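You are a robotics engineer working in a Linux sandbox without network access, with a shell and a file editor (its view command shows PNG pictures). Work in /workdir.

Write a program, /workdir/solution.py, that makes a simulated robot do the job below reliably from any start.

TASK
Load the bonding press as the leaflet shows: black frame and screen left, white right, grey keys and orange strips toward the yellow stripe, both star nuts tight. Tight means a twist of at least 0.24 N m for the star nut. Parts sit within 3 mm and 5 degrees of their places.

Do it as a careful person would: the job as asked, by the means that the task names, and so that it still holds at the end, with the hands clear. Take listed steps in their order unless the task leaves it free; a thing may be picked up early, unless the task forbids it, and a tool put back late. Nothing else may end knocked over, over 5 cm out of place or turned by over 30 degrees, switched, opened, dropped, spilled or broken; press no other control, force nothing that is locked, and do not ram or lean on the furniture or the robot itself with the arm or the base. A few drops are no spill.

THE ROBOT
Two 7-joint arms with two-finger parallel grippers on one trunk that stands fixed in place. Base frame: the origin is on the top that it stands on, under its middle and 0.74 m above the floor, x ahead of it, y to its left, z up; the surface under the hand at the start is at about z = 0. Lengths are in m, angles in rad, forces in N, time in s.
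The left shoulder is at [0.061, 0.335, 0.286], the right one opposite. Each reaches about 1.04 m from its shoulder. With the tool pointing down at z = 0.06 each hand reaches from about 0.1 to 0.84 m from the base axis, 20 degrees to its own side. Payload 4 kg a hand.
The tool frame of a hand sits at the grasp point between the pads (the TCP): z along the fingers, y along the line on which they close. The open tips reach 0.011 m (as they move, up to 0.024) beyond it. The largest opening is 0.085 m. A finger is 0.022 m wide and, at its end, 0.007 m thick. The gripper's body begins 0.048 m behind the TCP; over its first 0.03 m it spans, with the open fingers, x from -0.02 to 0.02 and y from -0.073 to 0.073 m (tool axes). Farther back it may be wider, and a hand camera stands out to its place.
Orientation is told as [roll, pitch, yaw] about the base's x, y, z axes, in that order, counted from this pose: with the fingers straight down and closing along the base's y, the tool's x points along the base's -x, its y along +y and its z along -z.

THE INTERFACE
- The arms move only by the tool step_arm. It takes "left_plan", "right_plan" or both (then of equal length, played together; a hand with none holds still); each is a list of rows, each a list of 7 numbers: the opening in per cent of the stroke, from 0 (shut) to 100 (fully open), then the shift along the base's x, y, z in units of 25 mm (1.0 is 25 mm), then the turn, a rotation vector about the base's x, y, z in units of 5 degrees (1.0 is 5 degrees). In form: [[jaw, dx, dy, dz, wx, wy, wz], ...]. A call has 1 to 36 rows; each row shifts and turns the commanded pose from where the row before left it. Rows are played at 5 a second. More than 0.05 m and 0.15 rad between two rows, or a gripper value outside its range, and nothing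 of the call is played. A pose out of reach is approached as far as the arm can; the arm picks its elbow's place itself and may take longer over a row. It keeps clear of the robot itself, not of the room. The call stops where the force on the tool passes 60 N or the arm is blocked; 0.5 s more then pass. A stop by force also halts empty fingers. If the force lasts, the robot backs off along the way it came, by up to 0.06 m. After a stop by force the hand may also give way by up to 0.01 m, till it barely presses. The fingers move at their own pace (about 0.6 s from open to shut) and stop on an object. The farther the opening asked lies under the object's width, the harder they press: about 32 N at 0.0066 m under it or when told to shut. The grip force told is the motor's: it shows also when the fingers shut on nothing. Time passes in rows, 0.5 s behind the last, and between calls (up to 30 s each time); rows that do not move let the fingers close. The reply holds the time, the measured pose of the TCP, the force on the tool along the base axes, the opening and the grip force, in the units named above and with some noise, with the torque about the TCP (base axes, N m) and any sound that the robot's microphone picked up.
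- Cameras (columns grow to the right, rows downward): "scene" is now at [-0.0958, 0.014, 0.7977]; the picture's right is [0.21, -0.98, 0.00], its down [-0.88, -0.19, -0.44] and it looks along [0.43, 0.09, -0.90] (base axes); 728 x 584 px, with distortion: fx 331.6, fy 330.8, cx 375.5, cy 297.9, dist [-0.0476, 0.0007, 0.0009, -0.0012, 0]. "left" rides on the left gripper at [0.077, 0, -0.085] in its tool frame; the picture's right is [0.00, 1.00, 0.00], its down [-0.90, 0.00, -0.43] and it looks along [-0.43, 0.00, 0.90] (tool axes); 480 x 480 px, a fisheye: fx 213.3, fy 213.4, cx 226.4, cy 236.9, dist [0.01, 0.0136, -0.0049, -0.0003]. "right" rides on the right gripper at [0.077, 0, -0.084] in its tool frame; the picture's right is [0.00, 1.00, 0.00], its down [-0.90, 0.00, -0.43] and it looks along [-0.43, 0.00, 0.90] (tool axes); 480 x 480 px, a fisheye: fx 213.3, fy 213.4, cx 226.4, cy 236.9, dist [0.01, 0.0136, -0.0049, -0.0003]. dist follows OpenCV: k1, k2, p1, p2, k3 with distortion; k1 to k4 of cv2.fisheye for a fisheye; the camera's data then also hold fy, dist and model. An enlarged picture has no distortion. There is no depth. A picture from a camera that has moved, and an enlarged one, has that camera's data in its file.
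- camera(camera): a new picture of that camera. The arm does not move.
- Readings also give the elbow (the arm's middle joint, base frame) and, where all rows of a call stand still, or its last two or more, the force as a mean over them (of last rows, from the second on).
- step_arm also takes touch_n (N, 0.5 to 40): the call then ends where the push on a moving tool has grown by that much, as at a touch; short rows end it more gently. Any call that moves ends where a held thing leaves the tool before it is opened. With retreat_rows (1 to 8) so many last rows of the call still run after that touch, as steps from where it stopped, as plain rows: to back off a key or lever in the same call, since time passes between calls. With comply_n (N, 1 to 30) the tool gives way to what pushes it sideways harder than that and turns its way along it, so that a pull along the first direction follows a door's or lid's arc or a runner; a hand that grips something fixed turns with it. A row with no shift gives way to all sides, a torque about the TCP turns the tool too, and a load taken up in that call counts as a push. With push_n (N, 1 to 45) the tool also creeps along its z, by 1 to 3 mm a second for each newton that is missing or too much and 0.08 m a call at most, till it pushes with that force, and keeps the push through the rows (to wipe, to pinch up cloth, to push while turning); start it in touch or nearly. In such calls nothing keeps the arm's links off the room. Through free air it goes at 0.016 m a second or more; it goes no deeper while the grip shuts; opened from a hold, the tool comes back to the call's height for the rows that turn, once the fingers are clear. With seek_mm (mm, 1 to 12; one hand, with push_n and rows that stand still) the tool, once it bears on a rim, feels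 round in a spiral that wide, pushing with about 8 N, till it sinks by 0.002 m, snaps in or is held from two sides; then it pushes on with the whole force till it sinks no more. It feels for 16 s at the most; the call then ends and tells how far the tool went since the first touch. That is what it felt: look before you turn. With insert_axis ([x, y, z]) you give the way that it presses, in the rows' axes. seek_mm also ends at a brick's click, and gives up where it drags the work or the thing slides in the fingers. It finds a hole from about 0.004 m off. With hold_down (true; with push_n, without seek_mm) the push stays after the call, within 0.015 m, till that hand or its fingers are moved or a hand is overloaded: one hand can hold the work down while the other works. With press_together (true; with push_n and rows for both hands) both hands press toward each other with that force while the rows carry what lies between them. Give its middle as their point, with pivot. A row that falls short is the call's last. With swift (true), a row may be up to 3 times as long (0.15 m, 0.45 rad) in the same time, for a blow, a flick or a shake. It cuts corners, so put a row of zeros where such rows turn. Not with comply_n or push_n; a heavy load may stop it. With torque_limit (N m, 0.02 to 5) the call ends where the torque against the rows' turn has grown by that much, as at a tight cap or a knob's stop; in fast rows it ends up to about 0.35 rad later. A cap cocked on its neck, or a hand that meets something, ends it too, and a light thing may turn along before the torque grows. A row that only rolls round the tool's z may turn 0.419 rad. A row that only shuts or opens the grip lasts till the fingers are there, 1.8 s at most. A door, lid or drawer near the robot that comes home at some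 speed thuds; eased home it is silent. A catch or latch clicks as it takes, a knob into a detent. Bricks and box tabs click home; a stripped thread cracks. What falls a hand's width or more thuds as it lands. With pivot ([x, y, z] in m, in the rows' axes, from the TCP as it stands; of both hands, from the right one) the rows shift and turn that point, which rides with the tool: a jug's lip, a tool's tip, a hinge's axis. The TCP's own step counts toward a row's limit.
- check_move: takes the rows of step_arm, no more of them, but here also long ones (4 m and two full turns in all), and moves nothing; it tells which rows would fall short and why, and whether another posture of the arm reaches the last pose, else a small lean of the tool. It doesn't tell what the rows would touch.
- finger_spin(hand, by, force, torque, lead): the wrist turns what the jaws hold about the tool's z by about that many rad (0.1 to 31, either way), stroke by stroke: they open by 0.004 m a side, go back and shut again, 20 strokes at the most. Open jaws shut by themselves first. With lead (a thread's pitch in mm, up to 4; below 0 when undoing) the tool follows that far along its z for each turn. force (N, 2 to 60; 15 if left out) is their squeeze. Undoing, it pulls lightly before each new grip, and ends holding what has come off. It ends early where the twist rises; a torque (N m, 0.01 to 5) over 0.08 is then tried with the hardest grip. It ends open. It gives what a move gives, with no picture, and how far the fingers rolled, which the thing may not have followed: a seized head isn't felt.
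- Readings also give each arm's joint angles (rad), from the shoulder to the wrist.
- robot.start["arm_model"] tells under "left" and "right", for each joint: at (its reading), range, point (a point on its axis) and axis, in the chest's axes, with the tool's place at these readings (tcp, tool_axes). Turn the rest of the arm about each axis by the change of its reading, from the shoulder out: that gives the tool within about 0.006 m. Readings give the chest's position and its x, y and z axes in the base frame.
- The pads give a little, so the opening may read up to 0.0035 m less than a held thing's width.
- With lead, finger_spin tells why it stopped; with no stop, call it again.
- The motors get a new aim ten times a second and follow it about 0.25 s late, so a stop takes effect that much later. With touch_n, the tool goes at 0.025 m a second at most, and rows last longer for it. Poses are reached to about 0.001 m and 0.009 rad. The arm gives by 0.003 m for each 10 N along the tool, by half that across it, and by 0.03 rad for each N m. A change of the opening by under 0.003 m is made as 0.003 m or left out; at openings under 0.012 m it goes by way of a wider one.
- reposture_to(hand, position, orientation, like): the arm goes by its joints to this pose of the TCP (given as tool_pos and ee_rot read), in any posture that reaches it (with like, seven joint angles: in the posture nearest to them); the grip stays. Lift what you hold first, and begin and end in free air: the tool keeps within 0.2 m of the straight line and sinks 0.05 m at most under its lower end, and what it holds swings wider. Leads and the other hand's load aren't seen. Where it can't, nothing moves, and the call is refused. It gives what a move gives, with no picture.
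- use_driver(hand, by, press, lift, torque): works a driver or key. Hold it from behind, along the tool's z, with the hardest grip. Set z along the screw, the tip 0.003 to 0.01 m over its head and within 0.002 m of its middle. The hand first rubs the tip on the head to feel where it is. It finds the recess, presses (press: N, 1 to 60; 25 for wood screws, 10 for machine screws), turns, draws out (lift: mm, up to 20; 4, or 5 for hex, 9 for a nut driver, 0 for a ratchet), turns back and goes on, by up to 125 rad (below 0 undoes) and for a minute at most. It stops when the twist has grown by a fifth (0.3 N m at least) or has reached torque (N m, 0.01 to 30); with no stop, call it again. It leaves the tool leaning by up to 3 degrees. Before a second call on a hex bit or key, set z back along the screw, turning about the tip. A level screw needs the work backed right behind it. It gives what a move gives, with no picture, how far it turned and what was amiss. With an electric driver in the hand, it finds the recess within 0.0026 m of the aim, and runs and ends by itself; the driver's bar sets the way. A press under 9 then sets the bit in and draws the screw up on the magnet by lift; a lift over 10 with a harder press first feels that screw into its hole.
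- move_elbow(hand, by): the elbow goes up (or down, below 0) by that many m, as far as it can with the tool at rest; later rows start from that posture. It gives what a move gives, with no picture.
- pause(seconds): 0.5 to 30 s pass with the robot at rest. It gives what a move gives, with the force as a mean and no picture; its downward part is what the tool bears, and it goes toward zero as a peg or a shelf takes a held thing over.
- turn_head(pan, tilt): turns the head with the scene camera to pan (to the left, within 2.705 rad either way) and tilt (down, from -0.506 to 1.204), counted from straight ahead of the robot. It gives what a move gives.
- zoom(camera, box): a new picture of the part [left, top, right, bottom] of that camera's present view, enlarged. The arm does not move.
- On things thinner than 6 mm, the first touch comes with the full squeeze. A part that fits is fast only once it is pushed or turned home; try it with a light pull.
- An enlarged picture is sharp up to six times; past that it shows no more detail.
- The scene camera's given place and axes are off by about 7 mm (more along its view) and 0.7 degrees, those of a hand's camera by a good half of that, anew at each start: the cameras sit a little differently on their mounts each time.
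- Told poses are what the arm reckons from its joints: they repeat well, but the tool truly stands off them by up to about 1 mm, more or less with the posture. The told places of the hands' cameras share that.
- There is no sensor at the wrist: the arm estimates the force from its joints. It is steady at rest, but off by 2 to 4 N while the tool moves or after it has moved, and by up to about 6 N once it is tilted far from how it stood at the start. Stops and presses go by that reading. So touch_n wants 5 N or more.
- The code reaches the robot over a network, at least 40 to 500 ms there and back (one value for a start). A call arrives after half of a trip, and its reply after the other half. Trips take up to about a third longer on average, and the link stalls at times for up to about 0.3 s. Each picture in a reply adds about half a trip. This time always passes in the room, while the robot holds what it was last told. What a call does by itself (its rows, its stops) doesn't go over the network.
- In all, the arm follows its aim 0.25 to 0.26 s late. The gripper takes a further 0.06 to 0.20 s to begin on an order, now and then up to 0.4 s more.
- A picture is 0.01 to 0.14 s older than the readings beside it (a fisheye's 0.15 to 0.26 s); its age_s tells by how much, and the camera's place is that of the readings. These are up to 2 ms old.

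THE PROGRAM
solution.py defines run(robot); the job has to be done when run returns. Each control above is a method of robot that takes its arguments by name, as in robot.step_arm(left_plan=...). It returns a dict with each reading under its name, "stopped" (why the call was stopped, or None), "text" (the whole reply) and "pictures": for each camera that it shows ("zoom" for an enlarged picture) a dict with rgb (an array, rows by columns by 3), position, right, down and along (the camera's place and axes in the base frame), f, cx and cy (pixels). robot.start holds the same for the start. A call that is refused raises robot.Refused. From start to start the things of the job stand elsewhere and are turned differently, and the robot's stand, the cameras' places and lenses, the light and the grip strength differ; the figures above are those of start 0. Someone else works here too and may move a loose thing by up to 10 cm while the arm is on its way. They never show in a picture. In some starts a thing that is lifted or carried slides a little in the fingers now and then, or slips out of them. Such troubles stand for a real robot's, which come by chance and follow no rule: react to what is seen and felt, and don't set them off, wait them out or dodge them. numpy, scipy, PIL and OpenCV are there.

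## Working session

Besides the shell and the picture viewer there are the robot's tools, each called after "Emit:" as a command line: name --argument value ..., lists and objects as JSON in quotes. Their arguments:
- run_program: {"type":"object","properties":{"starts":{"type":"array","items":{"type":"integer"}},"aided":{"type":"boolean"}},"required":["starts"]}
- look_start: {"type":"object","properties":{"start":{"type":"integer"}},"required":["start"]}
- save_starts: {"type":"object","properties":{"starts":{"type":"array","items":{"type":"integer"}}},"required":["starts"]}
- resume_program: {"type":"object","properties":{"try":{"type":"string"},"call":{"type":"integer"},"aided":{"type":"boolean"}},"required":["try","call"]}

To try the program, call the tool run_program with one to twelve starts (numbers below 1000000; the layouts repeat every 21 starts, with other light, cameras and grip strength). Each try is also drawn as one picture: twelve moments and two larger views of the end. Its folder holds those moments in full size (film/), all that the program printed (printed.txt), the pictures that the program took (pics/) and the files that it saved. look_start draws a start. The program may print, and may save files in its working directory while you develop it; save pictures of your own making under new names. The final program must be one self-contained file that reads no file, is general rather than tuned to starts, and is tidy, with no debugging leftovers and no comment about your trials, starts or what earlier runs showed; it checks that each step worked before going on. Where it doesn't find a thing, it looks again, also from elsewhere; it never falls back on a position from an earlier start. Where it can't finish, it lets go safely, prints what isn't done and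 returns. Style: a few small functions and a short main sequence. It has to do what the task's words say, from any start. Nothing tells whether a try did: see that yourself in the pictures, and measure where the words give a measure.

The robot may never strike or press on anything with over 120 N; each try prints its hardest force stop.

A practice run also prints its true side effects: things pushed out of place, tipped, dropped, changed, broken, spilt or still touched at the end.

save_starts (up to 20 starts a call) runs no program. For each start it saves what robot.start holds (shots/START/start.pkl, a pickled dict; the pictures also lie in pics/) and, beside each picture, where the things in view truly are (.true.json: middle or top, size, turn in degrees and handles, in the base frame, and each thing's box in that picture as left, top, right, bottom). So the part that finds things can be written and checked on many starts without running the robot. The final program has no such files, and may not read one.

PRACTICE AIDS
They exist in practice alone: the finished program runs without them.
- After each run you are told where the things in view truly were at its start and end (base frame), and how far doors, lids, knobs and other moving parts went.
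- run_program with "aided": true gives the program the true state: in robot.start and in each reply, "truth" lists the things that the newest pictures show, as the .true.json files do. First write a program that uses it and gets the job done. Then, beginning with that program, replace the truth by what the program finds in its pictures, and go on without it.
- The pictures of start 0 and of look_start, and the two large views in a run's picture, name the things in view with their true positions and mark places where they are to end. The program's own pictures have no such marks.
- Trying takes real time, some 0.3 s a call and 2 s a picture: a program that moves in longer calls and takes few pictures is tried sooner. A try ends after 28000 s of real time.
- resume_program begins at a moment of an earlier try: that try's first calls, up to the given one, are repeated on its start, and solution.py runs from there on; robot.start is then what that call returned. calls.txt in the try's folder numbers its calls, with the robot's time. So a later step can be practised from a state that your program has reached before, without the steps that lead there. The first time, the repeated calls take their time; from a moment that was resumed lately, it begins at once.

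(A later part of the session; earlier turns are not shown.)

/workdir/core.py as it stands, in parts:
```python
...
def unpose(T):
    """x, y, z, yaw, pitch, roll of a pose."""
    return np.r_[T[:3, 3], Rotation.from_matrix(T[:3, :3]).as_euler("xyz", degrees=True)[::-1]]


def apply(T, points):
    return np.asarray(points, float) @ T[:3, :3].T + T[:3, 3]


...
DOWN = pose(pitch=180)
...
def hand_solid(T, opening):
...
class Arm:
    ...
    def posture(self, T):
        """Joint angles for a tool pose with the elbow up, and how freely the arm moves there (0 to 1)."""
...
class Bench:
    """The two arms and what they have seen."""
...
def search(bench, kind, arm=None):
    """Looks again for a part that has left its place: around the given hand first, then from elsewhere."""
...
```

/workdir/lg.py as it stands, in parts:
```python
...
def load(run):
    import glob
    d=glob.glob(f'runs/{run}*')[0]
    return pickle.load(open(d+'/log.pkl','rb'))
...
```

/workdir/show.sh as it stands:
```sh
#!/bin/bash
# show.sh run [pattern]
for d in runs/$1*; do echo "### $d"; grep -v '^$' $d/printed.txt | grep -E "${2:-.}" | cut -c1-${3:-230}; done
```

```bash
cd /workdir && ./show.sh 009 . 400 | head -18; cat > t2.py <<'E'
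from lg import *
import re, collections
P=pickle.load(open('runs/009_start16/probe.pkl','rb'))
class R:
    def __init__(s,st): s.start=st
    def camera(s,camera): return s.start
b=Bench(R(pickle.load(open('shots/16/start.pkl','rb'))))
def cls(t):
    if 'every row' in t: return 'ok'
    why=re.search(r'row 1: ([^;(]*)',t).group(1).strip()
    return ('other ok' if 'another posture' in t else 'NO')+' / '+why
print(collections.Counter((p['tag'],cls(p['text'])) for p in P))
def cyl(T,opening,c,top=340):
    g=np.linspace(0,1,5); U=np.array(list(itertools.product(g,g,np.linspace(0,1,9))))
    d=[]
    for _,box in hand_solid(T,opening):
        B=np.reshape(box,(3,2)); pts=apply(T,B[:,0]+U*(B[:,1]-B[:,0])); pts=pts[pts[:,2]<top]
        d.append(norm(pts[:,:2]-c[:2],axis=1).min() if len(pts) else 999)
    return min(d),int(np.argmin(d))
for tag,c in (('own',b.arms[1].shoulder),('mast',np.zeros(3)),('other',b.arms[1].shoulder)):
    rows=[]
    for p in P:
        if p['tag']!=tag: continue
        arm=b.arms[p['arm']=='right']; q,room=arm.posture(p['T']); d,i=cyl(p['T'],66,c,340 if tag=='own' else 900)
        rows.append((d,i,cls(p['text']),q,unpose(p['T']@DOWN)))
    rows.sort(key=lambda r:r[0])
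    print(tag,' '.join(f"{r[0]:.0f}{'X' if r[2].startswith('NO') else '+' if r[2]=='ok' else 'o'}" for r in rows))
    for r in [r for r in rows if r[2].startswith('NO')][-12:]: print('    ',round(r[0]),r[1],r[2],r[3],r[4].round())
E
python3 t2.py
```

```text
### runs/009_start16
-55 0 (array([ 1.04,  1.02,  0.  ,  2.36,  0.56,  0.75, -0.15]), 1) every row is in reach
-55 180 (array([-1.22,  1.01,  0.  ,  2.28, -0.47,  0.83,  0.08]), 1) every row is in reach
-45 0 (array([ 0.98,  0.9 ,  0.  ,  2.49,  0.7 ,  0.58, -0.22]), np.float64(0.09351707968529763)) right hand would fall short: row 1 (row 1: the arm would meet the robot's body; short by 0.004 m and 0.017 rad; no clear posture reaches the last pose from here; it does with the tool turned by [0.017, 0.192, -0.192] rad about the base axes)
-45 180 (array([-1.17,  0.88,  0.  ,  2.41, -0.56,  0.65,  0.11]), np.float64(0.7434488330288332)) every row is in reach
-40 0 (array([ 0.93,  0.84,  0.  ,  2.55,  0.81,  0.5 , -0.29]), np.float64(-0.4535894220002076)) right hand would fall short: row 1 (row 1: the arm would meet the robot's body; short by 0.007 m and 0.035 rad; no clear posture reaches the last pose from here; it does with the tool turned by [0.017, 0.192, -0.175] rad about the base axes)
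-40 180 (array([-1.13,  0.82,  0.  ,  2.48, -0.63,  0.56,  0.15]), np.float64(0.18988517769349772)) every row is in reach
-35 0 (array([ 0.88,  0.79,  0.  ,  2.62,  0.97,  0.42, -0.4 ]), np.float64(-0.993780048089384)) right hand would fall short: row 1 (row 1: joint 4 at its end (1 is at the shoulder); short by 0.053 m and 0.332 rad; no clear posture reaches the last pose from here; it does with the tool turned by [0.017, 0.209, -0.157] rad about the base axes)
-35 180 (array([-1.08,  0.77,  0.  ,  2.54, -0.73,  0.47,  0.2 ]), np.float64(-0.3609563731124865)) every row is in reach
35 0 (array([-1.08,  0.77,  0.  ,  2.54, -0.73,  0.47, -2.94]), np.float64(-0.36095637311249024)) right hand would fall short: row 1 (row 1: joint 4 at its end (1 is at the shoulder); short by 0.141 m and 0.855 rad; another posture of the arm reaches the last pose)
35 180 (array([0.88, 0.79, 0.  , 2.62, 0.97, 0.42, 2.75]), np.float64(-0.993780048089384)) right hand would fall short: row 1 (row 1: joint 4 at its end (1 is at the shoulder); short by 0.138 m and 0.89 rad; no clear posture reaches the last pose from here; it does with the tool turned by [-0.175, 0.157, -0.105] rad about the base axes)
40 0 (array([-1.13,  0.82,  0.  ,  2.48, -0.63,  0.56, -3.  ]), np.float64(-0.19089023150592022)) right hand would fall short: row 1 (row 1: joint 4 at its end (1 is at the shoulder); short by 0.142 m and 0.855 rad; another posture of the arm reaches the last pose)
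40 180 (array([0.93, 0.84, 0.  , 2.55, 0.81, 0.5 , 2.85]), np.float64(-0.4535894220002076)) right hand would fall short: row 1 (row 1: joint 4 at its end (1 is at the shoulder); short by 0.139 m and 0.908 rad; no clear posture reaches the last pose from here; it does with the tool turned by [-0.175, 0.157, -0.122] rad about the base axes)
45 0 (array([-1.17,  0.88,  0.  ,  2.41, -0.56,  0.65, -3.03]), np.float64(-0.2731318938790328)) right hand would fall short: row 1 (row 1: joint 4 at its end (1 is at the shoulder); short by 0.132 m and 0.82 rad; another posture of the arm reaches the last pose)
45 180 (array([0.98, 0.9 , 0.  , 2.49, 0.7 , 0.58, 2.92]), np.float64(0.00565309730514274)) right hand would fall short: row 1 (row 1: joint 4 at its end (1 is at the shoulder); short by 0.14 m and 0.942 rad; no clear posture reaches the last pose from here; it does with the tool turned by [-0.262, 0.017, 0.0] rad about the base axes)
55 0 (array([-1.22,  1.01,  0.  ,  2.28, -0.47,  0.83, -3.06]), np.float64(-0.35904153753840484)) every row is in reach
55 180 (array([1.04, 1.02, 0.  , 2.36, 0.56, 0.75, 2.99]), np.float64(-0.1737524024193715)) right hand would fall short: row 1 (row 1: joint 4 at its end (1 is at the shoulder); short by 0.144 m and 0.995 rad; another posture of the arm reaches the last pose)
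time 3.531497001647949
Counter({('own', 'ok'): 209, ('mast', 'ok'): 87, ('other', 'ok'): 62, ('mast', 'other ok / joint 4 at its end'): 40, ('other', 'other ok / joint 4 at its end'): 17, ('other', 'NO / the arm would meet the other arm'): 15, ('own', 'other ok / joint 4 at its end'): 10, ('other', "other ok / the arm would meet the robot's body"): 8, ('mould', 'ok'): 6, ('mould', 'NO / joint 4 at its end'): 4, ('mould', 'other ok / joint 4 at its end'): 4, ('other', "NO / the arm would meet the robot's body"): 4, ('mould', "NO / the arm would meet the robot's body"): 2, ('mast', "other ok / the arm would meet the robot's body"): 2, ('other', 'NO / joint 7 at its end'): 2, ('own', "NO / the arm would meet the robot's body"): 1, ('mast', 'other ok / joint 4, 7 at its end'): 1, ('other', 'NO / joint 6, 7 at its end'): 1, ('other', 'other ok / the arm would meet the other arm'): 1})
own 56X 58+ 59+ 59+ 62+ 63o 66+ 66+ 66+ 67+ 67+ 68+ 68+ 69+ 71+ 72+ 75o 76+ 76+ 77+ 77+ 78+ 80+ 81+ 82+ 82+ 83+ 83+ 85+ 85o 86+ 86+ 86+ 88+ 88+ 88+ 89+ 90+ 90+ 90+ 91+ 93+ 94+ 94+ 94+ 95+ 95+ 96+ 96+ 96+ 97+ 99+ 99+ 99+ 100+ 101+ 101+ 101+ 102+ 103o 104+ 104+ 104+ 105+ 105+ 105+ 106+ 106+ 107+ 107+ 107+ 108+ 109+ 110+ 110+ 110o 111+ 112o 113+ 113+ 114+ 114+ 115+ 117+ 117+ 117+ 118+ 118o 118+ 119+ 119+ 120+ 121+ 121+ 121+ 121+ 122+ 122+ 122+ 123+ 123+ 124+ 124+ 124o 124+ 124+ 124+ 124+ 124+ 125+ 125+ 125+ 126+ 126+ 126+ 127+ 128+ 128+ 128+ 128+ 128+ 128+ 129+ 129+ 129+ 130+ 131+ 133+ 133o 133+ 133+ 134+ 134+ 134+ 135+ 137+ 138+ 138+ 139o 139+ 139+ 139+ 140+ 140+ 140+ 140+ 140+ 141+ 141+ 141+ 142+ 142+ 143+ 143+ 144+ 145+ 145+ 146+ 146+ 146+ 147+ 147+ 148+ 148+ 149+ 149+ 149+ 149+ 150+ 150+ 151+ 151+ 152+ 152+ 153+ 153+ 154+ 154+ 154+ 154+ 155+ 155+ 155+ 156+ 156+ 156+ 157+ 159+ 159+ 159+ 160+ 160+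 160+ 160+ 162+ 163+ 163+ 164+ 165+ 165+ 165+ 166+ 166+ 167+ 168+ 169+ 169+ 170+ 170+ 171+ 175+ 175+ 176+ 176+ 179+ 180+ 182+ 182+ 184+ 185+
     56 3 NO / the arm would meet the robot's body [-1.45  0.83  0.    2.46 -0.46  0.6   0.1 ] [ 146. -393.   30.   75.  -42.   -0.]
mast 49o 51o 52o 54o 54+ 58o 59+ 62o 64o 64o 64o 66o 67o 68o 69+ 69o 70+ 70o 70+ 72o 73+ 73o 73o 74+ 75+ 76+ 77o 78o 78o 79o 80o 82+ 82+ 85o 85+ 86+ 87o 88+ 90o 91o 92+ 94+ 95+ 95+ 95o 97o 98o 98+ 99+ 99+ 100+ 100+ 100o 101+ 102+ 102o 102o 102o 105+ 105+ 105+ 105+ 107o 108o 108o 109+ 109+ 109+ 109+ 110+ 110+ 110+ 112+ 113o 114+ 115+ 116+ 118o 118o 119+ 119+ 119+ 122+ 122+ 123+ 123+ 126+ 126+ 126+ 127+ 127+ 129+ 130+ 130+ 131+ 132o 132+ 132+ 134+ 134+ 135o 135o 136+ 136+ 137+ 137+ 140+ 141o 141+ 142+ 142+ 147+ 148+ 151+ 152+ 152+ 156+ 156+ 159+ 161+ 161+ 163+ 166+ 168+ 168+ 169+ 169+ 170+ 170+ 175+
other 47X 49X 52X 52+ 52o 54+ 54+ 54X 55+ 56+ 57+ 61X 62X 63+ 64+ 65+ 66+ 66+ 67o 67o 67o 67+ 68+ 69o 69o 70o 71X 71+ 72+ 72o 73+ 73+ 75o 76+ 77o 78+ 79+ 80o 80o 83+ 83+ 84+ 86+ 86+ 88o 91o 92+ 93+ 97X 97+ 101o 102+ 105+ 105+ 106o 106X 107+ 107+ 109+ 110X 113+ 115+ 116o 116o 118X 120+ 122+ 122+ 123+ 130o 130X 130+ 132+ 133o 134X 134+ 135o 136X 137o 138+ 139X 143X 144o 145X 147+ 149o 149+ 155X 156+ 156+ 161+ 161+ 162+ 164+ 167+ 172+ 172X 173+ 174+ 174X 175+ 175+ 175+ 178o 182+ 185X 188o 188+ 192X 194+
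     118 9 NO / the arm would meet the other arm [ 1.2   1.15  0.    0.84 -0.27  1.23 -1.22] [ 221. -306.   30. -173.  -15.    0.]
     130 10 NO / the arm would meet the other arm [ 1.31  1.37  0.    0.33  0.17  1.34 -1.03] [ 303. -390.   30.  162.   12.    0.]
     134 10 NO / the arm would meet the other arm [ 1.3   1.22  0.    0.72 -0.04  0.81 -3.05] [ 270. -450.   30.  -78.  -23.    0.]
     136 9 NO / the arm would meet the other arm [ 1.26  1.12  0.    0.88  0.02  1.15 -2.12] [ 268. -297.   30. -131.    1.    0.]
     139 12 NO / the arm would meet the other arm [ 1.22  1.11  0.    0.91 -0.07  1.24  2.67] [ 258. -262.   30.  -41.    8.    0.]
     143 9 NO / the arm would meet the other arm [ 1.17  1.02  0.    1.14 -0.2   1.12 -0.86] [ 236. -227.   30.  168.  -13.    0.]
     145 12 NO / the arm would meet the other arm [ 1.17  1.34  0.    0.43 -0.18  1.67  2.6 ] [ 257. -270.   30.  -35.   20.    0.]
     155 10 NO / the arm would meet the other arm [ 1.24  1.15  0.    0.82  0.1   1.28 -2.46] [ 296. -265.   30. -112.    8.    0.]
     172 11 NO / joint 6, 7 at its end [ 1.07  1.34  0.    0.43 -0.29  1.63  2.32] [ 288. -275.   30.  -13.   22.    0.]
     174 8 NO / the arm would meet the other arm [ 1.19  1.    0.    1.15 -0.01  0.9   0.11] [ 296. -268.   30.  106.    5.    0.]
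     185 8 NO / the arm would meet the other arm [ 1.17  1.13  0.    0.86 -0.02  1.31  3.06] [ 298. -238.   30.  -62.   10.    0.]
     192 7 NO / joint 7 at its end [ 1.07  1.17  0.    0.86 -0.24  1.48  2.61] [ 268. -197.   30.  -27.   25.    0.]
```

```bash
cd /workdir && ls && wc -l src/*.py && cat src/a_geom.py src/b_parts.py
```

```text
ba.py
ba1.py
ba2.py
base0.py
build.sh
core.py
dev.py
kin0.py
lg.py
meas0.py
meas1.py
mont.py
pics
rect.py
runs
shots
show.sh
solution.py
src
start0
t1.py
t2.py
tplan.py
tv.py
tv2.py
view
x_probe.py
x_tight.py
   56 src/a_geom.py
  109 src/b_parts.py
  159 src/c_vision.py
  171 src/d_arm.py
  427 src/e_job.py
  922 total
"""Loads the bonding press in the leaflet's order: moulds, frames, screens, pads, blocks, bar, nuts.

Lengths are in mm and angles in degrees, except where the robot is spoken to. Poses are 4 x 4
matrices in the base frame. A part's origin is the middle of its underside and its x runs along
it, away from the keys or the orange strip; the press's x points away from the yellow stripe.
"""
import itertools
from dataclasses import dataclass, field

import cv2
import numpy as np
from numpy.linalg import inv, norm
from scipy.optimize import least_squares
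from scipy.spatial.transform import Rotation


# ---------------------------------------------------------------- poses

def pose(x=0, y=0, z=0, yaw=0, pitch=0, roll=0):
    T = np.eye(4)
    T[:3, :3] = Rotation.from_euler("xyz", [roll, pitch, yaw], degrees=True).as_matrix()
    T[:3, 3] = x, y, z
    return T


def unpose(T):
    """x, y, z, yaw, pitch, roll of a pose."""
    return np.r_[T[:3, 3], Rotation.from_matrix(T[:3, :3]).as_euler("xyz", degrees=True)[::-1]]


def apply(T, points):
    return np.asarray(points, float) @ T[:3, :3].T + T[:3, 3]


def raised(T, dz):
    return pose(z=dz) @ T


def wrap(angle, period=360):
    return (angle + period / 2) % period - period / 2


def apart(A, B):
    """Distance between two poses as seen from above."""
    return norm(A[:2, 3] - B[:2, 3])


def lean(T):
    return np.degrees(np.arccos(min(1, abs(T[2, 2]))))


def corners(box):
    return np.array(list(itertools.product(*np.reshape(box, (3, 2)))), float)


DOWN = pose(pitch=180)
# ---------------------------------------------------------------- the parts

LIGHT, DARK, EITHER = (1 / 3, 1 / 3, 1 / 3), (-1 / 3, -1 / 3, -1 / 3), (0, 0, 0)
GREEN, RED, BLUE, AMBER = (-.75, .7, -.4), (1, -.5, -.5), (-.7, 0, .7), (.6, .1, -.7)
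NOT_GREEN = (.5, -1, .5)


def side(a, b, z, tone, drop=0, step=4):
    """Samples of an edge that has the part on its left: rows of point, outward normal, height
    of the face below the edge, and the tone by which the inside differs from the outside."""
    a, b = np.array(a, float), np.array(b, float)
    n = max(2, round(norm(b - a) / step))
    dx, dy = (b - a) / norm(b - a)
    return [[*(a + (b - a) * (i + .5) / n), z, dy, -dx, 0, drop, *tone] for i in range(n)]


def rect(x0, x1, y0, y1, z, tone, drop=0, step=4, trim=1):
    ends = [((x0 + trim, y0), (x1 - trim, y0)), ((x1, y0 + trim), (x1, y1 - trim)),
            ((x1 - trim, y1), (x0 + trim, y1)), ((x0, y1 - trim), (x0, y0 + trim))]
    return [row for a, b in ends if np.dot(np.subtract(b, a), np.subtract(b, a)) > 1
            for row in side(a, b, z, tone, drop, step)]


def ring(x, y, r, z, tone, n=12, drop=0, lobe=0):
    a = (np.arange(n) + .5) * 2 * np.pi / n
    radius, slope = r + lobe * np.cos(6 * a), -6 * lobe * np.sin(6 * a)
    out = a - np.arctan2(slope, radius)
    return [[x + q * np.cos(b), y + q * np.sin(b), z, np.cos(c), np.sin(c), 0, drop, *tone]
            for q, b, c in zip(radius, a, out)]


def fourfold(rows):
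    """The rows together with their mirror images in x and y."""
    return [list(np.multiply(row, [sx, sy, 1, sx, sy, 1, 1, 1, 1, 1]))
            for sx in (1, -1) for sy in (1, -1) for row in rows]


def frame_edges(white):
    marks = DARK if white else LIGHT
    return (rect(-56.6, -44.4, -18.2, 18.2, 5, AMBER, step=2.5) + rect(-40.5, 40.5, -21.25, 21.25, 5, marks)
            + ring(50.5, 13.1, 5.5, 5, marks)
            + (rect(-61.9, 61.9, -29.35, 29.35, 6.4, LIGHT, 6.4, step=10, trim=8) if white else []))


def screen_edges(white):
    marks = DARK if white else LIGHT
    return ([row for y in (-16, 0, 16) for row in rect(-54.6, -48.55, y - 4.55, y + 4.55, 4.2, marks, step=2)]
            + side((56, -11), (56, 11), 4.2, marks, step=2) + side((54.55, 11), (54.55, -11), 4.2, marks, step=2)
            + rect(-43, 45, -25, 25, 4.2, DARK if white else EITHER, step=6 if white else 12)
            + rect(-60, 60, -27.5, 27.5, 4, LIGHT if white else EITHER, 4, step=8 if white else 16, trim=6))


@dataclass(eq=False)
class Kind:
    """What the program knows about one kind of thing."""
    name: str
    edges: list
    boxes: list                 # its solid, as x0, x1, y0, y1, z0, z1
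    turn: float = 360           # the smallest turn that leaves it looking the same
    coarse: float = 3           # size of the features by which it is spotted
    contrast: float = .15       # the least that its edges usually show
    store: float = 0            # height of its underside where it is kept
    width: float = 0            # across the place where it is gripped
    pinch: float = 8            # how far under that width the jaws are sent
    tips: float = 0             # height of the fingertips over its underside in the grip
    seat: float = 0             # height of its underside in the press
    entry: float = 0            # how far over the seat it first meets the press
    hull: np.ndarray = field(init=False)

    def __post_init__(self):
        self.edges = np.array(self.edges, float)
        self.hull = np.vstack([corners(box) for box in self.boxes])


PLATE, POST, NEST = 16, 122.4, 52       # the press: height of its plate, y of its posts and of its moulds
PRESS = Kind("press",
             rect(-83, -73, -130, 130, PLATE, AMBER, step=3) + rect(-85, 85, -140, 140, PLATE, EITHER, step=6)
             + fourfold(ring(60, 126, 4.5, PLATE, EITHER)),
             [(-85, 85, -140, 140, 0, PLATE)]
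             + [(-r, r, y - r, y + r, 0, top) for y in (POST, -POST) for r, top in ((8, 57), (4, 87))])
MOULD = Kind("mould",
             fourfold(side((36, 28.1), (0, 28.1), 8.2, GREEN, 8.2) + side((70.1, 0), (70.1, 10), 8.2, GREEN, 8.2)
                      + side((69, 36.1), (41, 36.1), 27.6, GREEN, 27.6, 3) + side((70.1, 13), (70.1, 35), 27.6, GREEN, 27.6, 3)
                      + side((40.2, 35.5), (40.2, 32), 27.6, GREEN, 27.6))
             + ring(40.1, 0, 3.2, 8.2, NOT_GREEN) + ring(-40.1, 0, 3.2, 8.2, NOT_GREEN),
             [(-70, 70, -28, 28, 0, 8)]
             + [(*sorted((sx * x, sx * 70)), *sorted((sy * y, sy * 36)), 0, 27.5)
                for sx in (1, -1) for sy in (1, -1) for x, y in ((40.3, 30), (62.5, 12))],
             turn=180, coarse=4, contrast=.09, width=56, tips=2, seat=PLATE, entry=6)
BLACK_FRAME, WHITE_FRAME = (
    Kind(name + " frame", frame_edges(name == "white"), [(-61.5, 61.5, -29, 29, 0, 5)], coarse=2, contrast=.18,
         store=14, width=58, tips=-2, seat=24, entry=20) for name in ("black", "white"))
BLACK_SCREEN, WHITE_SCREEN = (
    Kind(name + " screen", screen_edges(name == "white"), [(-60, 60, -27.5, 27.5, 0, 4)], coarse=1.5, contrast=.12,
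         store=14, width=55, pinch=4, tips=0, seat=29, entry=15) for name in ("black", "white"))
PAD = Kind("pad", rect(-61, 61, -28.5, 28.5, 5, RED, 5, step=3, trim=2), [(-61, 61, -28.5, 28.5, 0, 5)],
           turn=180, contrast=.25, store=14, width=57, pinch=4, tips=-.5, seat=33, entry=11)
BLOCK = Kind("block", rect(-61, 61, -28.5, 28.5, 7, BLUE, 7, step=3, trim=2),
             [(-61, 61, -28.5, 28.5, 0, 7), (-20, 20, -12, 12, 7, 20)],
             turn=180, width=24, tips=9.5, seat=37.8, entry=6)
BAR = Kind("bar",
           rect(-137, 137, -12, 12, 12, EITHER, step=8) + rect(-137, 137, -12, 12, 12, DARK, 12, step=8)
           + ring(POST, 0, 5, 12, DARK, 20) + ring(-POST, 0, 5, 12, DARK, 20),
           [(-137, 137, -12, 12, 0, 12)], turn=180, contrast=.07, width=24, tips=3, seat=58, entry=29)
NUT = Kind("nut", ring(0, 0, 17, 18.9, DARK, 72, drop=10.7, lobe=2) + ring(0, 0, 4.3, 19.6, DARK, 20),
           [(-14, 14, -14, 14, 0, 19)], turn=60, contrast=.2, width=34, pinch=11, tips=7, seat=70, entry=17)
PRESS_WITH_MOULDS = Kind("loaded press",
                         [*PRESS.edges, *(row + [0, y, PLATE, *[0] * 7] for y in (NEST, -NEST) for row in MOULD.edges)],
                         PRESS.boxes, contrast=.1)
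```

```bash
cd /workdir && cat src/c_vision.py
```

```text
# ---------------------------------------------------------------- seeing

FLAT = (30, 30, .3, 15, .05, .05)       # leeway of a fit: x, y, z, yaw, pitch, roll
FREE = (10, 10, 10, 8, 8, 8)


class View:
    """A picture with its camera's pose and the solids that may stand in its way."""

    def __init__(self, picture, T=None, solids=()):
        self.lens, self.solids = picture, list(solids)
        self.rgb = cv2.GaussianBlur(picture["rgb"].astype(np.float32), (0, 0), .7)
        self.T = told_camera(picture) if T is None else T

    def project(self, points):
        p, c = self.lens, apply(inv(self.T), points)
        xy = c[:, :2] / np.maximum(c[:, 2:], 1)
        r = norm(xy, axis=1, keepdims=True) + 1e-9
        k = p.get("dist")
        if p.get("model") == "fisheye":
            t = np.arctan(r)
            xy = xy / r * t * np.polyval([*k[::-1], 1], np.minimum(t, 1.3) ** 2)
        elif k is not None:
            swap = xy[:, ::-1] * xy
            xy = (xy * np.polyval([k[4], k[1], k[0], 1], np.minimum(r, 1.8) ** 2)
                  + 2 * swap * [k[2], k[3]] + (r ** 2 + 2 * xy ** 2) * [k[3], k[2]])
        return xy * [p["f"], p.get("fy", p["f"])] + [p["cx"], p["cy"]]

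    def inside(self, uv, margin=4):
        h, w = self.rgb.shape[:2]
        ok = np.all((uv > margin) & (uv < [w - margin, h - margin]), axis=1)
        if self.lens.get("model") == "fisheye":
            ok &= norm(uv - [self.lens["cx"], self.lens["cy"]], axis=1) < .49 * w - margin
        return ok

    def hidden(self, points, solids=()):
        out = np.zeros(len(points), bool)
        for T, box in [*self.solids, *solids]:
            eye = apply(inv(T), self.T[:3, 3])
            ray = apply(inv(T), points) - eye + 1e-9
            t = (np.reshape(box, (3, 2)).T[:, None] - eye) / ray
            enter, leave = t.min(0).max(1), t.max(0).min(1)
            out |= (enter < leave) & (enter > 0) & (enter < .99)
        return out

    def sample(self, uv):
        uv = uv.astype(np.float32)
        return cv2.remap(self.rgb, uv[..., 0], uv[..., 1], cv2.INTER_LINEAR, borderMode=cv2.BORDER_REPLICATE)

    def plan(self, area, z, cell):
        """The area (x0, x1, y0, y1) at height z as seen from above, and which cells are in sight."""
        x, y = np.meshgrid(np.arange(*area[:2], cell), np.arange(*area[2:], cell), indexing="ij")
        points = np.c_[x.ravel(), y.ravel(), np.full(x.size, z)]
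        uv = self.project(points)
        return self.sample(uv.reshape(*x.shape, 2)), self.inside(uv).reshape(x.shape)


def told_camera(picture):
    T = np.eye(4)
    T[:3, :3] = Rotation.from_matrix(np.c_[picture["right"], picture["down"], picture["along"]]).as_matrix()
    T[:3, 3] = np.multiply(picture["position"], 1000)
    return T


def solid(kind, T):
    return [(T, box) for box in kind.boxes]


def find_edges(view, kind, T, reach):
    """Looks within reach of each edge sample in sight for the edge in the picture. Gives the
    samples, their directions and offsets in pixels, pixels per mm and the edges' strengths."""
    points, out, drop, tone = np.split(kind.edges, [3, 6, 7], axis=1)
    facing = np.sum((apply(inv(T), view.T[:3, 3]) - points) * out, axis=1, keepdims=True) > 0
    points = points - facing * drop * [0, 0, 1]
    uv = view.project(apply(T, points))
    ok = view.inside(uv) & ~view.hidden(apply(T, points + .5 * out + [0, 0, .3]), solid(kind, T))
    if not ok.any():
        return None
    points, out, tone, uv = points[ok], out[ok], tone[ok], uv[ok]
    along = view.project(apply(T, points + .1 * np.cross([0, 0, 1], out))) - uv
    scale = norm(along, axis=1) * 10
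    along /= norm(along, axis=1, keepdims=True)
    across = along[:, ::-1] * [1, -1]
    across *= np.sign(np.sum(across * (view.project(apply(T, points + .1 * out)) - uv), axis=1))[:, None]
    pitch = np.maximum(reach * scale, 2.5) / 10
    steps = np.arange(-12, 13) * pitch[:, None]
    profile = np.mean([view.sample((uv + s * along * np.minimum(scale, 4)[:, None])[:, None]
                                   + steps[..., None] * across[:, None]) for s in (-.6, -.3, 0, .3, .6)], axis=0)
    jump = (profile[:, :-2] - profile[:, 2:]) / (profile.mean((1, 2)) + 25)[:, None, None]
    signed = np.einsum("nsc,nc->ns", jump, tone)
    answer = np.where(tone.any(axis=1)[:, None], signed, norm(jump, axis=2) / 1.7)
    answer /= np.minimum(pitch, 1)[:, None]
    peak = (answer[:, 1:-1] >= answer[:, :-2]) & (answer[:, 1:-1] > answer[:, 2:])
    merit = np.sqrt(np.maximum(answer[:, 1:-1], 0)) * peak * np.exp(-(np.arange(-10, 11) / 12) ** 2)
    rows, best = np.arange(len(uv)), merit.argmax(1) + 1
    a, b, c = (answer[rows, best + d] for d in (-1, 0, 1))
    offset = (best - 11 + np.clip((a - c) / (2 * np.minimum(a - 2 * b + c, -1e-9)), -1, 1)) * pitch
    return points, across, offset, scale, np.where(merit.max(1) > 0, b, 0)


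def fit(views, kind, start, leeway=FLAT, reach=5):
    """Draws the pose onto the edges in the pictures. Gives it with the share of edges that match."""
    x, leeway = np.zeros(6), np.array(leeway, float)
    for reach in np.geomspace(reach, .6, 7):
        T = start @ pose(*x)
        nudged = [start @ pose(*(x + d)) for d in np.eye(6) * .01]
        found = []
        for view in views:
            edges = find_edges(view, kind, T, reach)
            if edges:
                points, across, offset, scale, strength = edges
                uv = view.project(apply(T, points))
                J = np.transpose([np.sum((view.project(apply(N, points)) - uv) * across, 1) * 100 for N in nudged])
                found.append(np.c_[J, offset, scale, strength])
        if sum(map(len, found)) < .15 * len(kind.edges):
            return start, 0
        J, (offset, scale, strength) = np.vstack(found)[:, :6], np.vstack(found)[:, 6:].T
        step = np.zeros(6)
        for spread in (1, .6, .4, .3):
            miss = (offset - J @ step) / np.maximum(spread * reach * scale, .5)
            weight = strength ** 2 / (strength ** 2 + kind.contrast ** 2) / (1 + miss ** 2) ** 2
            step = np.linalg.solve((J.T * weight) @ J + np.diag(leeway ** -2.), (J.T * weight) @ offset - x / leeway ** 2)
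        x += step
    match = (abs(offset - J @ step) < np.maximum(.8, .3 * scale)) * np.clip(2 * strength / kind.contrast - 1, 0, 1)
    return start @ pose(*x), match.sum() / max(len(match), .5 * len(kind.edges))


def spot(view, kind, area, z, count=4):
    """The likeliest poses of a thing that lies flat at height z within the area."""
    cell = min(kind.coarse, 2.5)
    reach = np.abs(kind.hull[:, :2]).max()
    pad = int(norm(kind.hull[:, :2], axis=1).max() / cell) + 3
    origin = np.array(area[::2]) - pad * cell
    wide = np.add(area, np.array([-1, 1, -1, 1]) * pad * cell)
    rgb, seen = view.plan(wide, z + np.median(kind.edges[:, 2] - kind.edges[:, 6] / 2), cell)
    level = cv2.GaussianBlur(np.log(rgb + 25), (0, 0), .8 * kind.coarse / cell)
    gx, gy = (g * seen[..., None] * kind.coarse / cell for g in np.gradient(level, axis=(0, 1)))
    edges = kind.edges[kind.edges[:, 7:].any(axis=1)]
    edges = edges[np.linspace(0, len(edges) - 1, 70).astype(int)]
    answers, (h, w) = {}, np.subtract(seen.shape, 2 * pad)
    best, best_yaw = np.zeros((h, w), np.int16), np.zeros((h, w))
    for yaw in np.linspace(0, kind.turn, int(kind.turn * reach / 100 / kind.coarse), endpoint=False):
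        turn, total = pose(yaw=yaw), np.zeros((h, w), np.int16)
        for (i, j, _), (nx, ny, _), tone in zip(np.rint(apply(turn, edges[:, :3]) / cell).astype(int) + pad,
                                                apply(turn, edges[:, 3:6]), edges[:, 7:]):
            key = (round(np.arctan2(ny, nx) * 8 / np.pi) % 16, *tone)
            if key not in answers:
                a = key[0] * np.pi / 8
                g = -(gx * np.float32(np.cos(a)) + gy * np.float32(np.sin(a))) @ tone.astype(np.float32)
                answers[key] = (100 * g / (abs(g) + .08)).astype(np.int16)
            total += answers[key][i:i + h, j:j + w]
        better = total > best
        best[better], best_yaw[better] = total[better], yaw
    poses = []
    for _ in range(count):
        i, j = np.unravel_index(best.argmax(), best.shape)
        poses.append(pose(*(origin + (np.array([i, j]) + pad) * cell), z, best_yaw[i, j]))
        cv2.circle(best, (int(j), int(i)), int(20 / cell), 0, -1)
    return poses
```

```bash
cd /workdir && cat src/d_arm.py
```

```text
# ---------------------------------------------------------------- an arm

STROKE, TRAVEL = 85.3, 135              # the largest opening; height of the tool on its ways
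UPPER, FORE, HAND = 420.8, 314.3, 309.5


def tip_reach(opening):
    """How far the fingertips stand out past the tool's origin."""
    return 24.2 - .00272 * (opening - 16) ** 2


def hand_solid(T, opening):
    half, tip = opening / 2, tip_reach(opening)
    finger = [(-11, 11, half, half + 7.5, tip - 38, tip), (-9, 9, half, half + 14, tip - 44, tip - 8),
              (-20, 20, half - 8, half + 10, -80, tip - 43), (-14, 14, half, half + 33, tip - 75, tip - 43)]
    mirrored = [(x0, x1, -y1, -y0, z0, z1) for x0, x1, y0, y1, z0, z1 in finger]
    body = [(-20, 20, -70, 70, -100, tip - 75), (-64, 40, -38, 38, -140, -66), (-48, 48, -48, 48, -360, -140),
            (60, 102, -18, 18, -125, -87), (40, 88, -47, 47, -200, -135)]
    return [(T, box) for box in finger + mirrored + body]


def gap(these, those):
    """The least distance between two sets of boxes, below 0 where they overlap."""
    def widest(a, b):
        points = np.array([apply(T, corners(box)) for T, box in b])
        local = np.array([apply(inv(T), points) for T, _ in a])
        limits = np.reshape([box for _, box in a], (-1, 1, 3, 2))
        return np.maximum(local.min(2) - limits[..., 1], limits[..., 0] - local.max(2)).max(2)
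    return np.maximum(widest(these, those), widest(those, these).T).min()


class Arm:
    def __init__(self, robot, name):
        self.robot, self.name, self.sign = robot, name, 1 if name == "left" else -1
        start = robot.start
        points = np.array(start["arm_model"][name]["point"]) + start["chest position"]
        self.shoulder = np.r_[points[0, :2], points[1, 2]] * 1000
        self.aim, self.opening = None, STROKE
        self.take(start)
        self.mount = inv(self.T) @ told_camera(robot.camera(camera=name)["pictures"][name])

    def take(self, reply):
        """Notes a reply's readings. Tells whether the call ran to its end."""
        roll, pitch, yaw = np.degrees(reply[self.name + "_ee_rot"])
        self.T = pose(*np.multiply(reply[self.name + "_tool_pos"], 1000), yaw, pitch, roll) @ DOWN
        self.joints = np.array(reply[self.name + "_joint angles"])
        self.width = reply[self.name + "_grip_width"] * 1000
        self.squeeze = reply[self.name + "_gripper_force"]
        self.reply = reply
        off = np.inf if self.aim is None else np.abs(unpose(inv(self.aim) @ self.T) / [.7, .7, .7, .45, .45, .45]).max()
        if off > 1:
            self.aim = self.T
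        return not reply["stopped"]

    def wrist(self, T):
        return T[:3, 3] - HAND * T[:3, 2] - self.shoulder

    def posture(self, T):
        """Joint angles for a tool pose with the elbow up, and how freely the arm moves there (0 to 1)."""
        w = self.wrist(T)
        bearing = np.arctan2(w[1], w[0])
        elbow = np.arccos(np.clip((w @ w - UPPER ** 2 - FORE ** 2) / (2 * UPPER * FORE), -1, 1))
        lift = np.arctan2(norm(w[:2]), w[2]) - np.arctan2(FORE * np.sin(elbow), UPPER + FORE * np.cos(elbow))
        W = Rotation.from_euler("ZY", [bearing, lift + elbow]).as_matrix().T @ T[:3, :3] * [-1, -1, 1]
        twist = np.arctan(W[1, 2] / (W[0, 2] + 1e-9))
        W = Rotation.from_euler("z", -twist).as_matrix() @ W
        bend, roll = np.arctan2(W[0, 2], W[2, 2]), np.arctan2(W[1, 0], W[1, 1])
        s = self.sign
        room = min((2.5 - elbow) / .12, (elbow - .3) / .5, (2.92 - abs(roll)) / .4, (1.95 - abs(bend)) / .2,
                   (1.2 - abs(twist)) / .5, (2 - abs(bearing)) / .2, 1)
        return np.array([-s * bearing, lift, 0, elbow, s * twist, bend, s * roll]), room

    def play(self, poses, **options):
        """Runs the tool through the poses, one row each."""
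        for first in range(0, len(poses), 36):
            rows = []
            for T in poses[first:first + 36]:
                turn = Rotation.from_matrix(T[:3, :3] @ self.aim[:3, :3].T).as_rotvec(degrees=True)
                rows.append([100 * self.opening / STROKE, *(T - self.aim)[:3, 3] / 25, *turn / 5])
                self.aim = T
            if not self.take(self.robot.step_arm(**{self.name + "_plan": np.array(rows).tolist()}, **options)):
                return False
        return True

    def line(self, goal, step=20, **options):
        """A straight move. Tells whether it got there."""
        start = self.aim
        turn = Rotation.from_matrix(goal[:3, :3] @ start[:3, :3].T).as_rotvec()
        n = int(max(norm((goal - start)[:3, 3]) / step, norm(turn) / .1)) + 1
        poses = []
        for t in np.arange(1, n + 1) / n:
            T = start + t * (goal - start)
            T[:3, :3] = Rotation.from_rotvec(t * turn).as_matrix() @ start[:3, :3]
            poses.append(T)
        return self.play(poses, **options) and self.at(goal)

    def at(self, goal):
        off = unpose(inv(goal) @ self.T)
        return norm(off[:3]) < 4 and norm(off[3:]) < 2

    def way(self, start, goal):
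        """Poses along a line that skirts the shoulder, turning the way round that the wrist allows."""
        def split(T):
            axis = np.cross([0, 0, -1], T[:3, 2])
            tilt = axis * np.radians(lean(T)) / max(norm(axis), 1e-9)
            upright = Rotation.from_rotvec(-tilt).as_matrix() @ T[:3, :3]
            w = self.wrist(T)
            swivel = (np.arctan2(-upright[1, 0], -upright[0, 0]) - np.arctan2(w[1], w[0])) % (2 * np.pi)
            return np.r_[w[:2], T[2, 3], tilt, swivel]
        a, b = split(start), split(goal)
        nearest = min(250, norm(a[:2]), norm(b[:2]))
        poses = [start]
        for t in np.linspace(0, 1, 301)[1:]:
            x, y, z, *tilt, swivel = a + t * (b - a)
            T = pose(yaw=np.degrees(np.arctan2(y, x) + swivel)) @ DOWN
            T[:3, :3] = Rotation.from_rotvec(tilt).as_matrix() @ T[:3, :3]
            T[:2, 3] = np.multiply((x, y), max(1, nearest / np.hypot(x, y))) + self.shoulder[:2] + HAND * T[:2, 2]
            T[2, 3] = z
            step = inv(poses[-1]) @ T
            if t == 1 or norm(step[:3, 3]) > 28 or Rotation.from_matrix(step[:3, :3]).magnitude() > .11:
                poses.append(T)
        return poses[1:]

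    def reposture(self, T):
        self.aim = T
        try:
            self.take(self.robot.reposture_to(
                hand=self.name, position=(T[:3, 3] / 1000).tolist(), like=self.posture(T)[0].tolist(),
                orientation=np.radians(unpose(T @ DOWN)[:2:-1]).tolist()))
        except self.robot.Refused:
            self.aim = self.T

    def travel(self, goal, height=TRAVEL):
        """Up, across and down to the goal. Tells whether it got there."""
        if self.aim[2, 3] < height - 1 and not self.line(raised(self.aim, height - self.aim[2, 3])):
            return False
        over = raised(goal, max(0, height - goal[2, 3]))
        if not self.play(self.way(self.aim, over)):
            return False
        if not self.at(over) or np.abs(self.joints - self.posture(over)[0]).max() > .6:
            self.reposture(over)
        return self.at(over) and (over[2, 3] == goal[2, 3] or self.line(goal))

    def jaws(self, opening):
        self.opening = float(np.clip(opening, 0, STROKE))
        self.play([self.aim] * 3)

    def holds(self, kind):
        return self.squeeze > 4 and -5.5 < self.width - kind.width < 4.5

    def view(self, solids=(), zoom=None):
        """The hand camera's picture, or its enlargement around the points given as zoom."""
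        self.take(self.robot.pause(seconds=.5))
        if zoom is None:
            picture = self.robot.camera(camera=self.name)["pictures"][self.name]
        else:
            picture = enlarge(self.robot, self.name, View(self.robot.start["pictures"][self.name], self.T @ self.mount), zoom)
        return View(picture, self.T @ self.mount, [*solids, *hand_solid(self.T, self.width)])


def enlarge(robot, camera, whole, points):
    uv, size = whole.project(points), np.array(whole.rgb.shape[1::-1])
    half = np.clip(np.max(np.ptp(uv, axis=0) / size) * .54, 1 / 12, .45) * size
    middle = np.clip((uv.min(0) + uv.max(0)) / 2, half, size - half)
    return robot.zoom(camera=camera, box=[int(v) for v in (*(middle - half), *(middle + half))])["pictures"]["zoom"]


def surround(kind, T, margin):
    """The corners of a thing's outline, widened by the margin."""
    low, high = kind.hull.min(0) - [margin, margin, 0], kind.hull.max(0) + [margin, margin, 0]
    return apply(T, corners(np.c_[low, high]))
```

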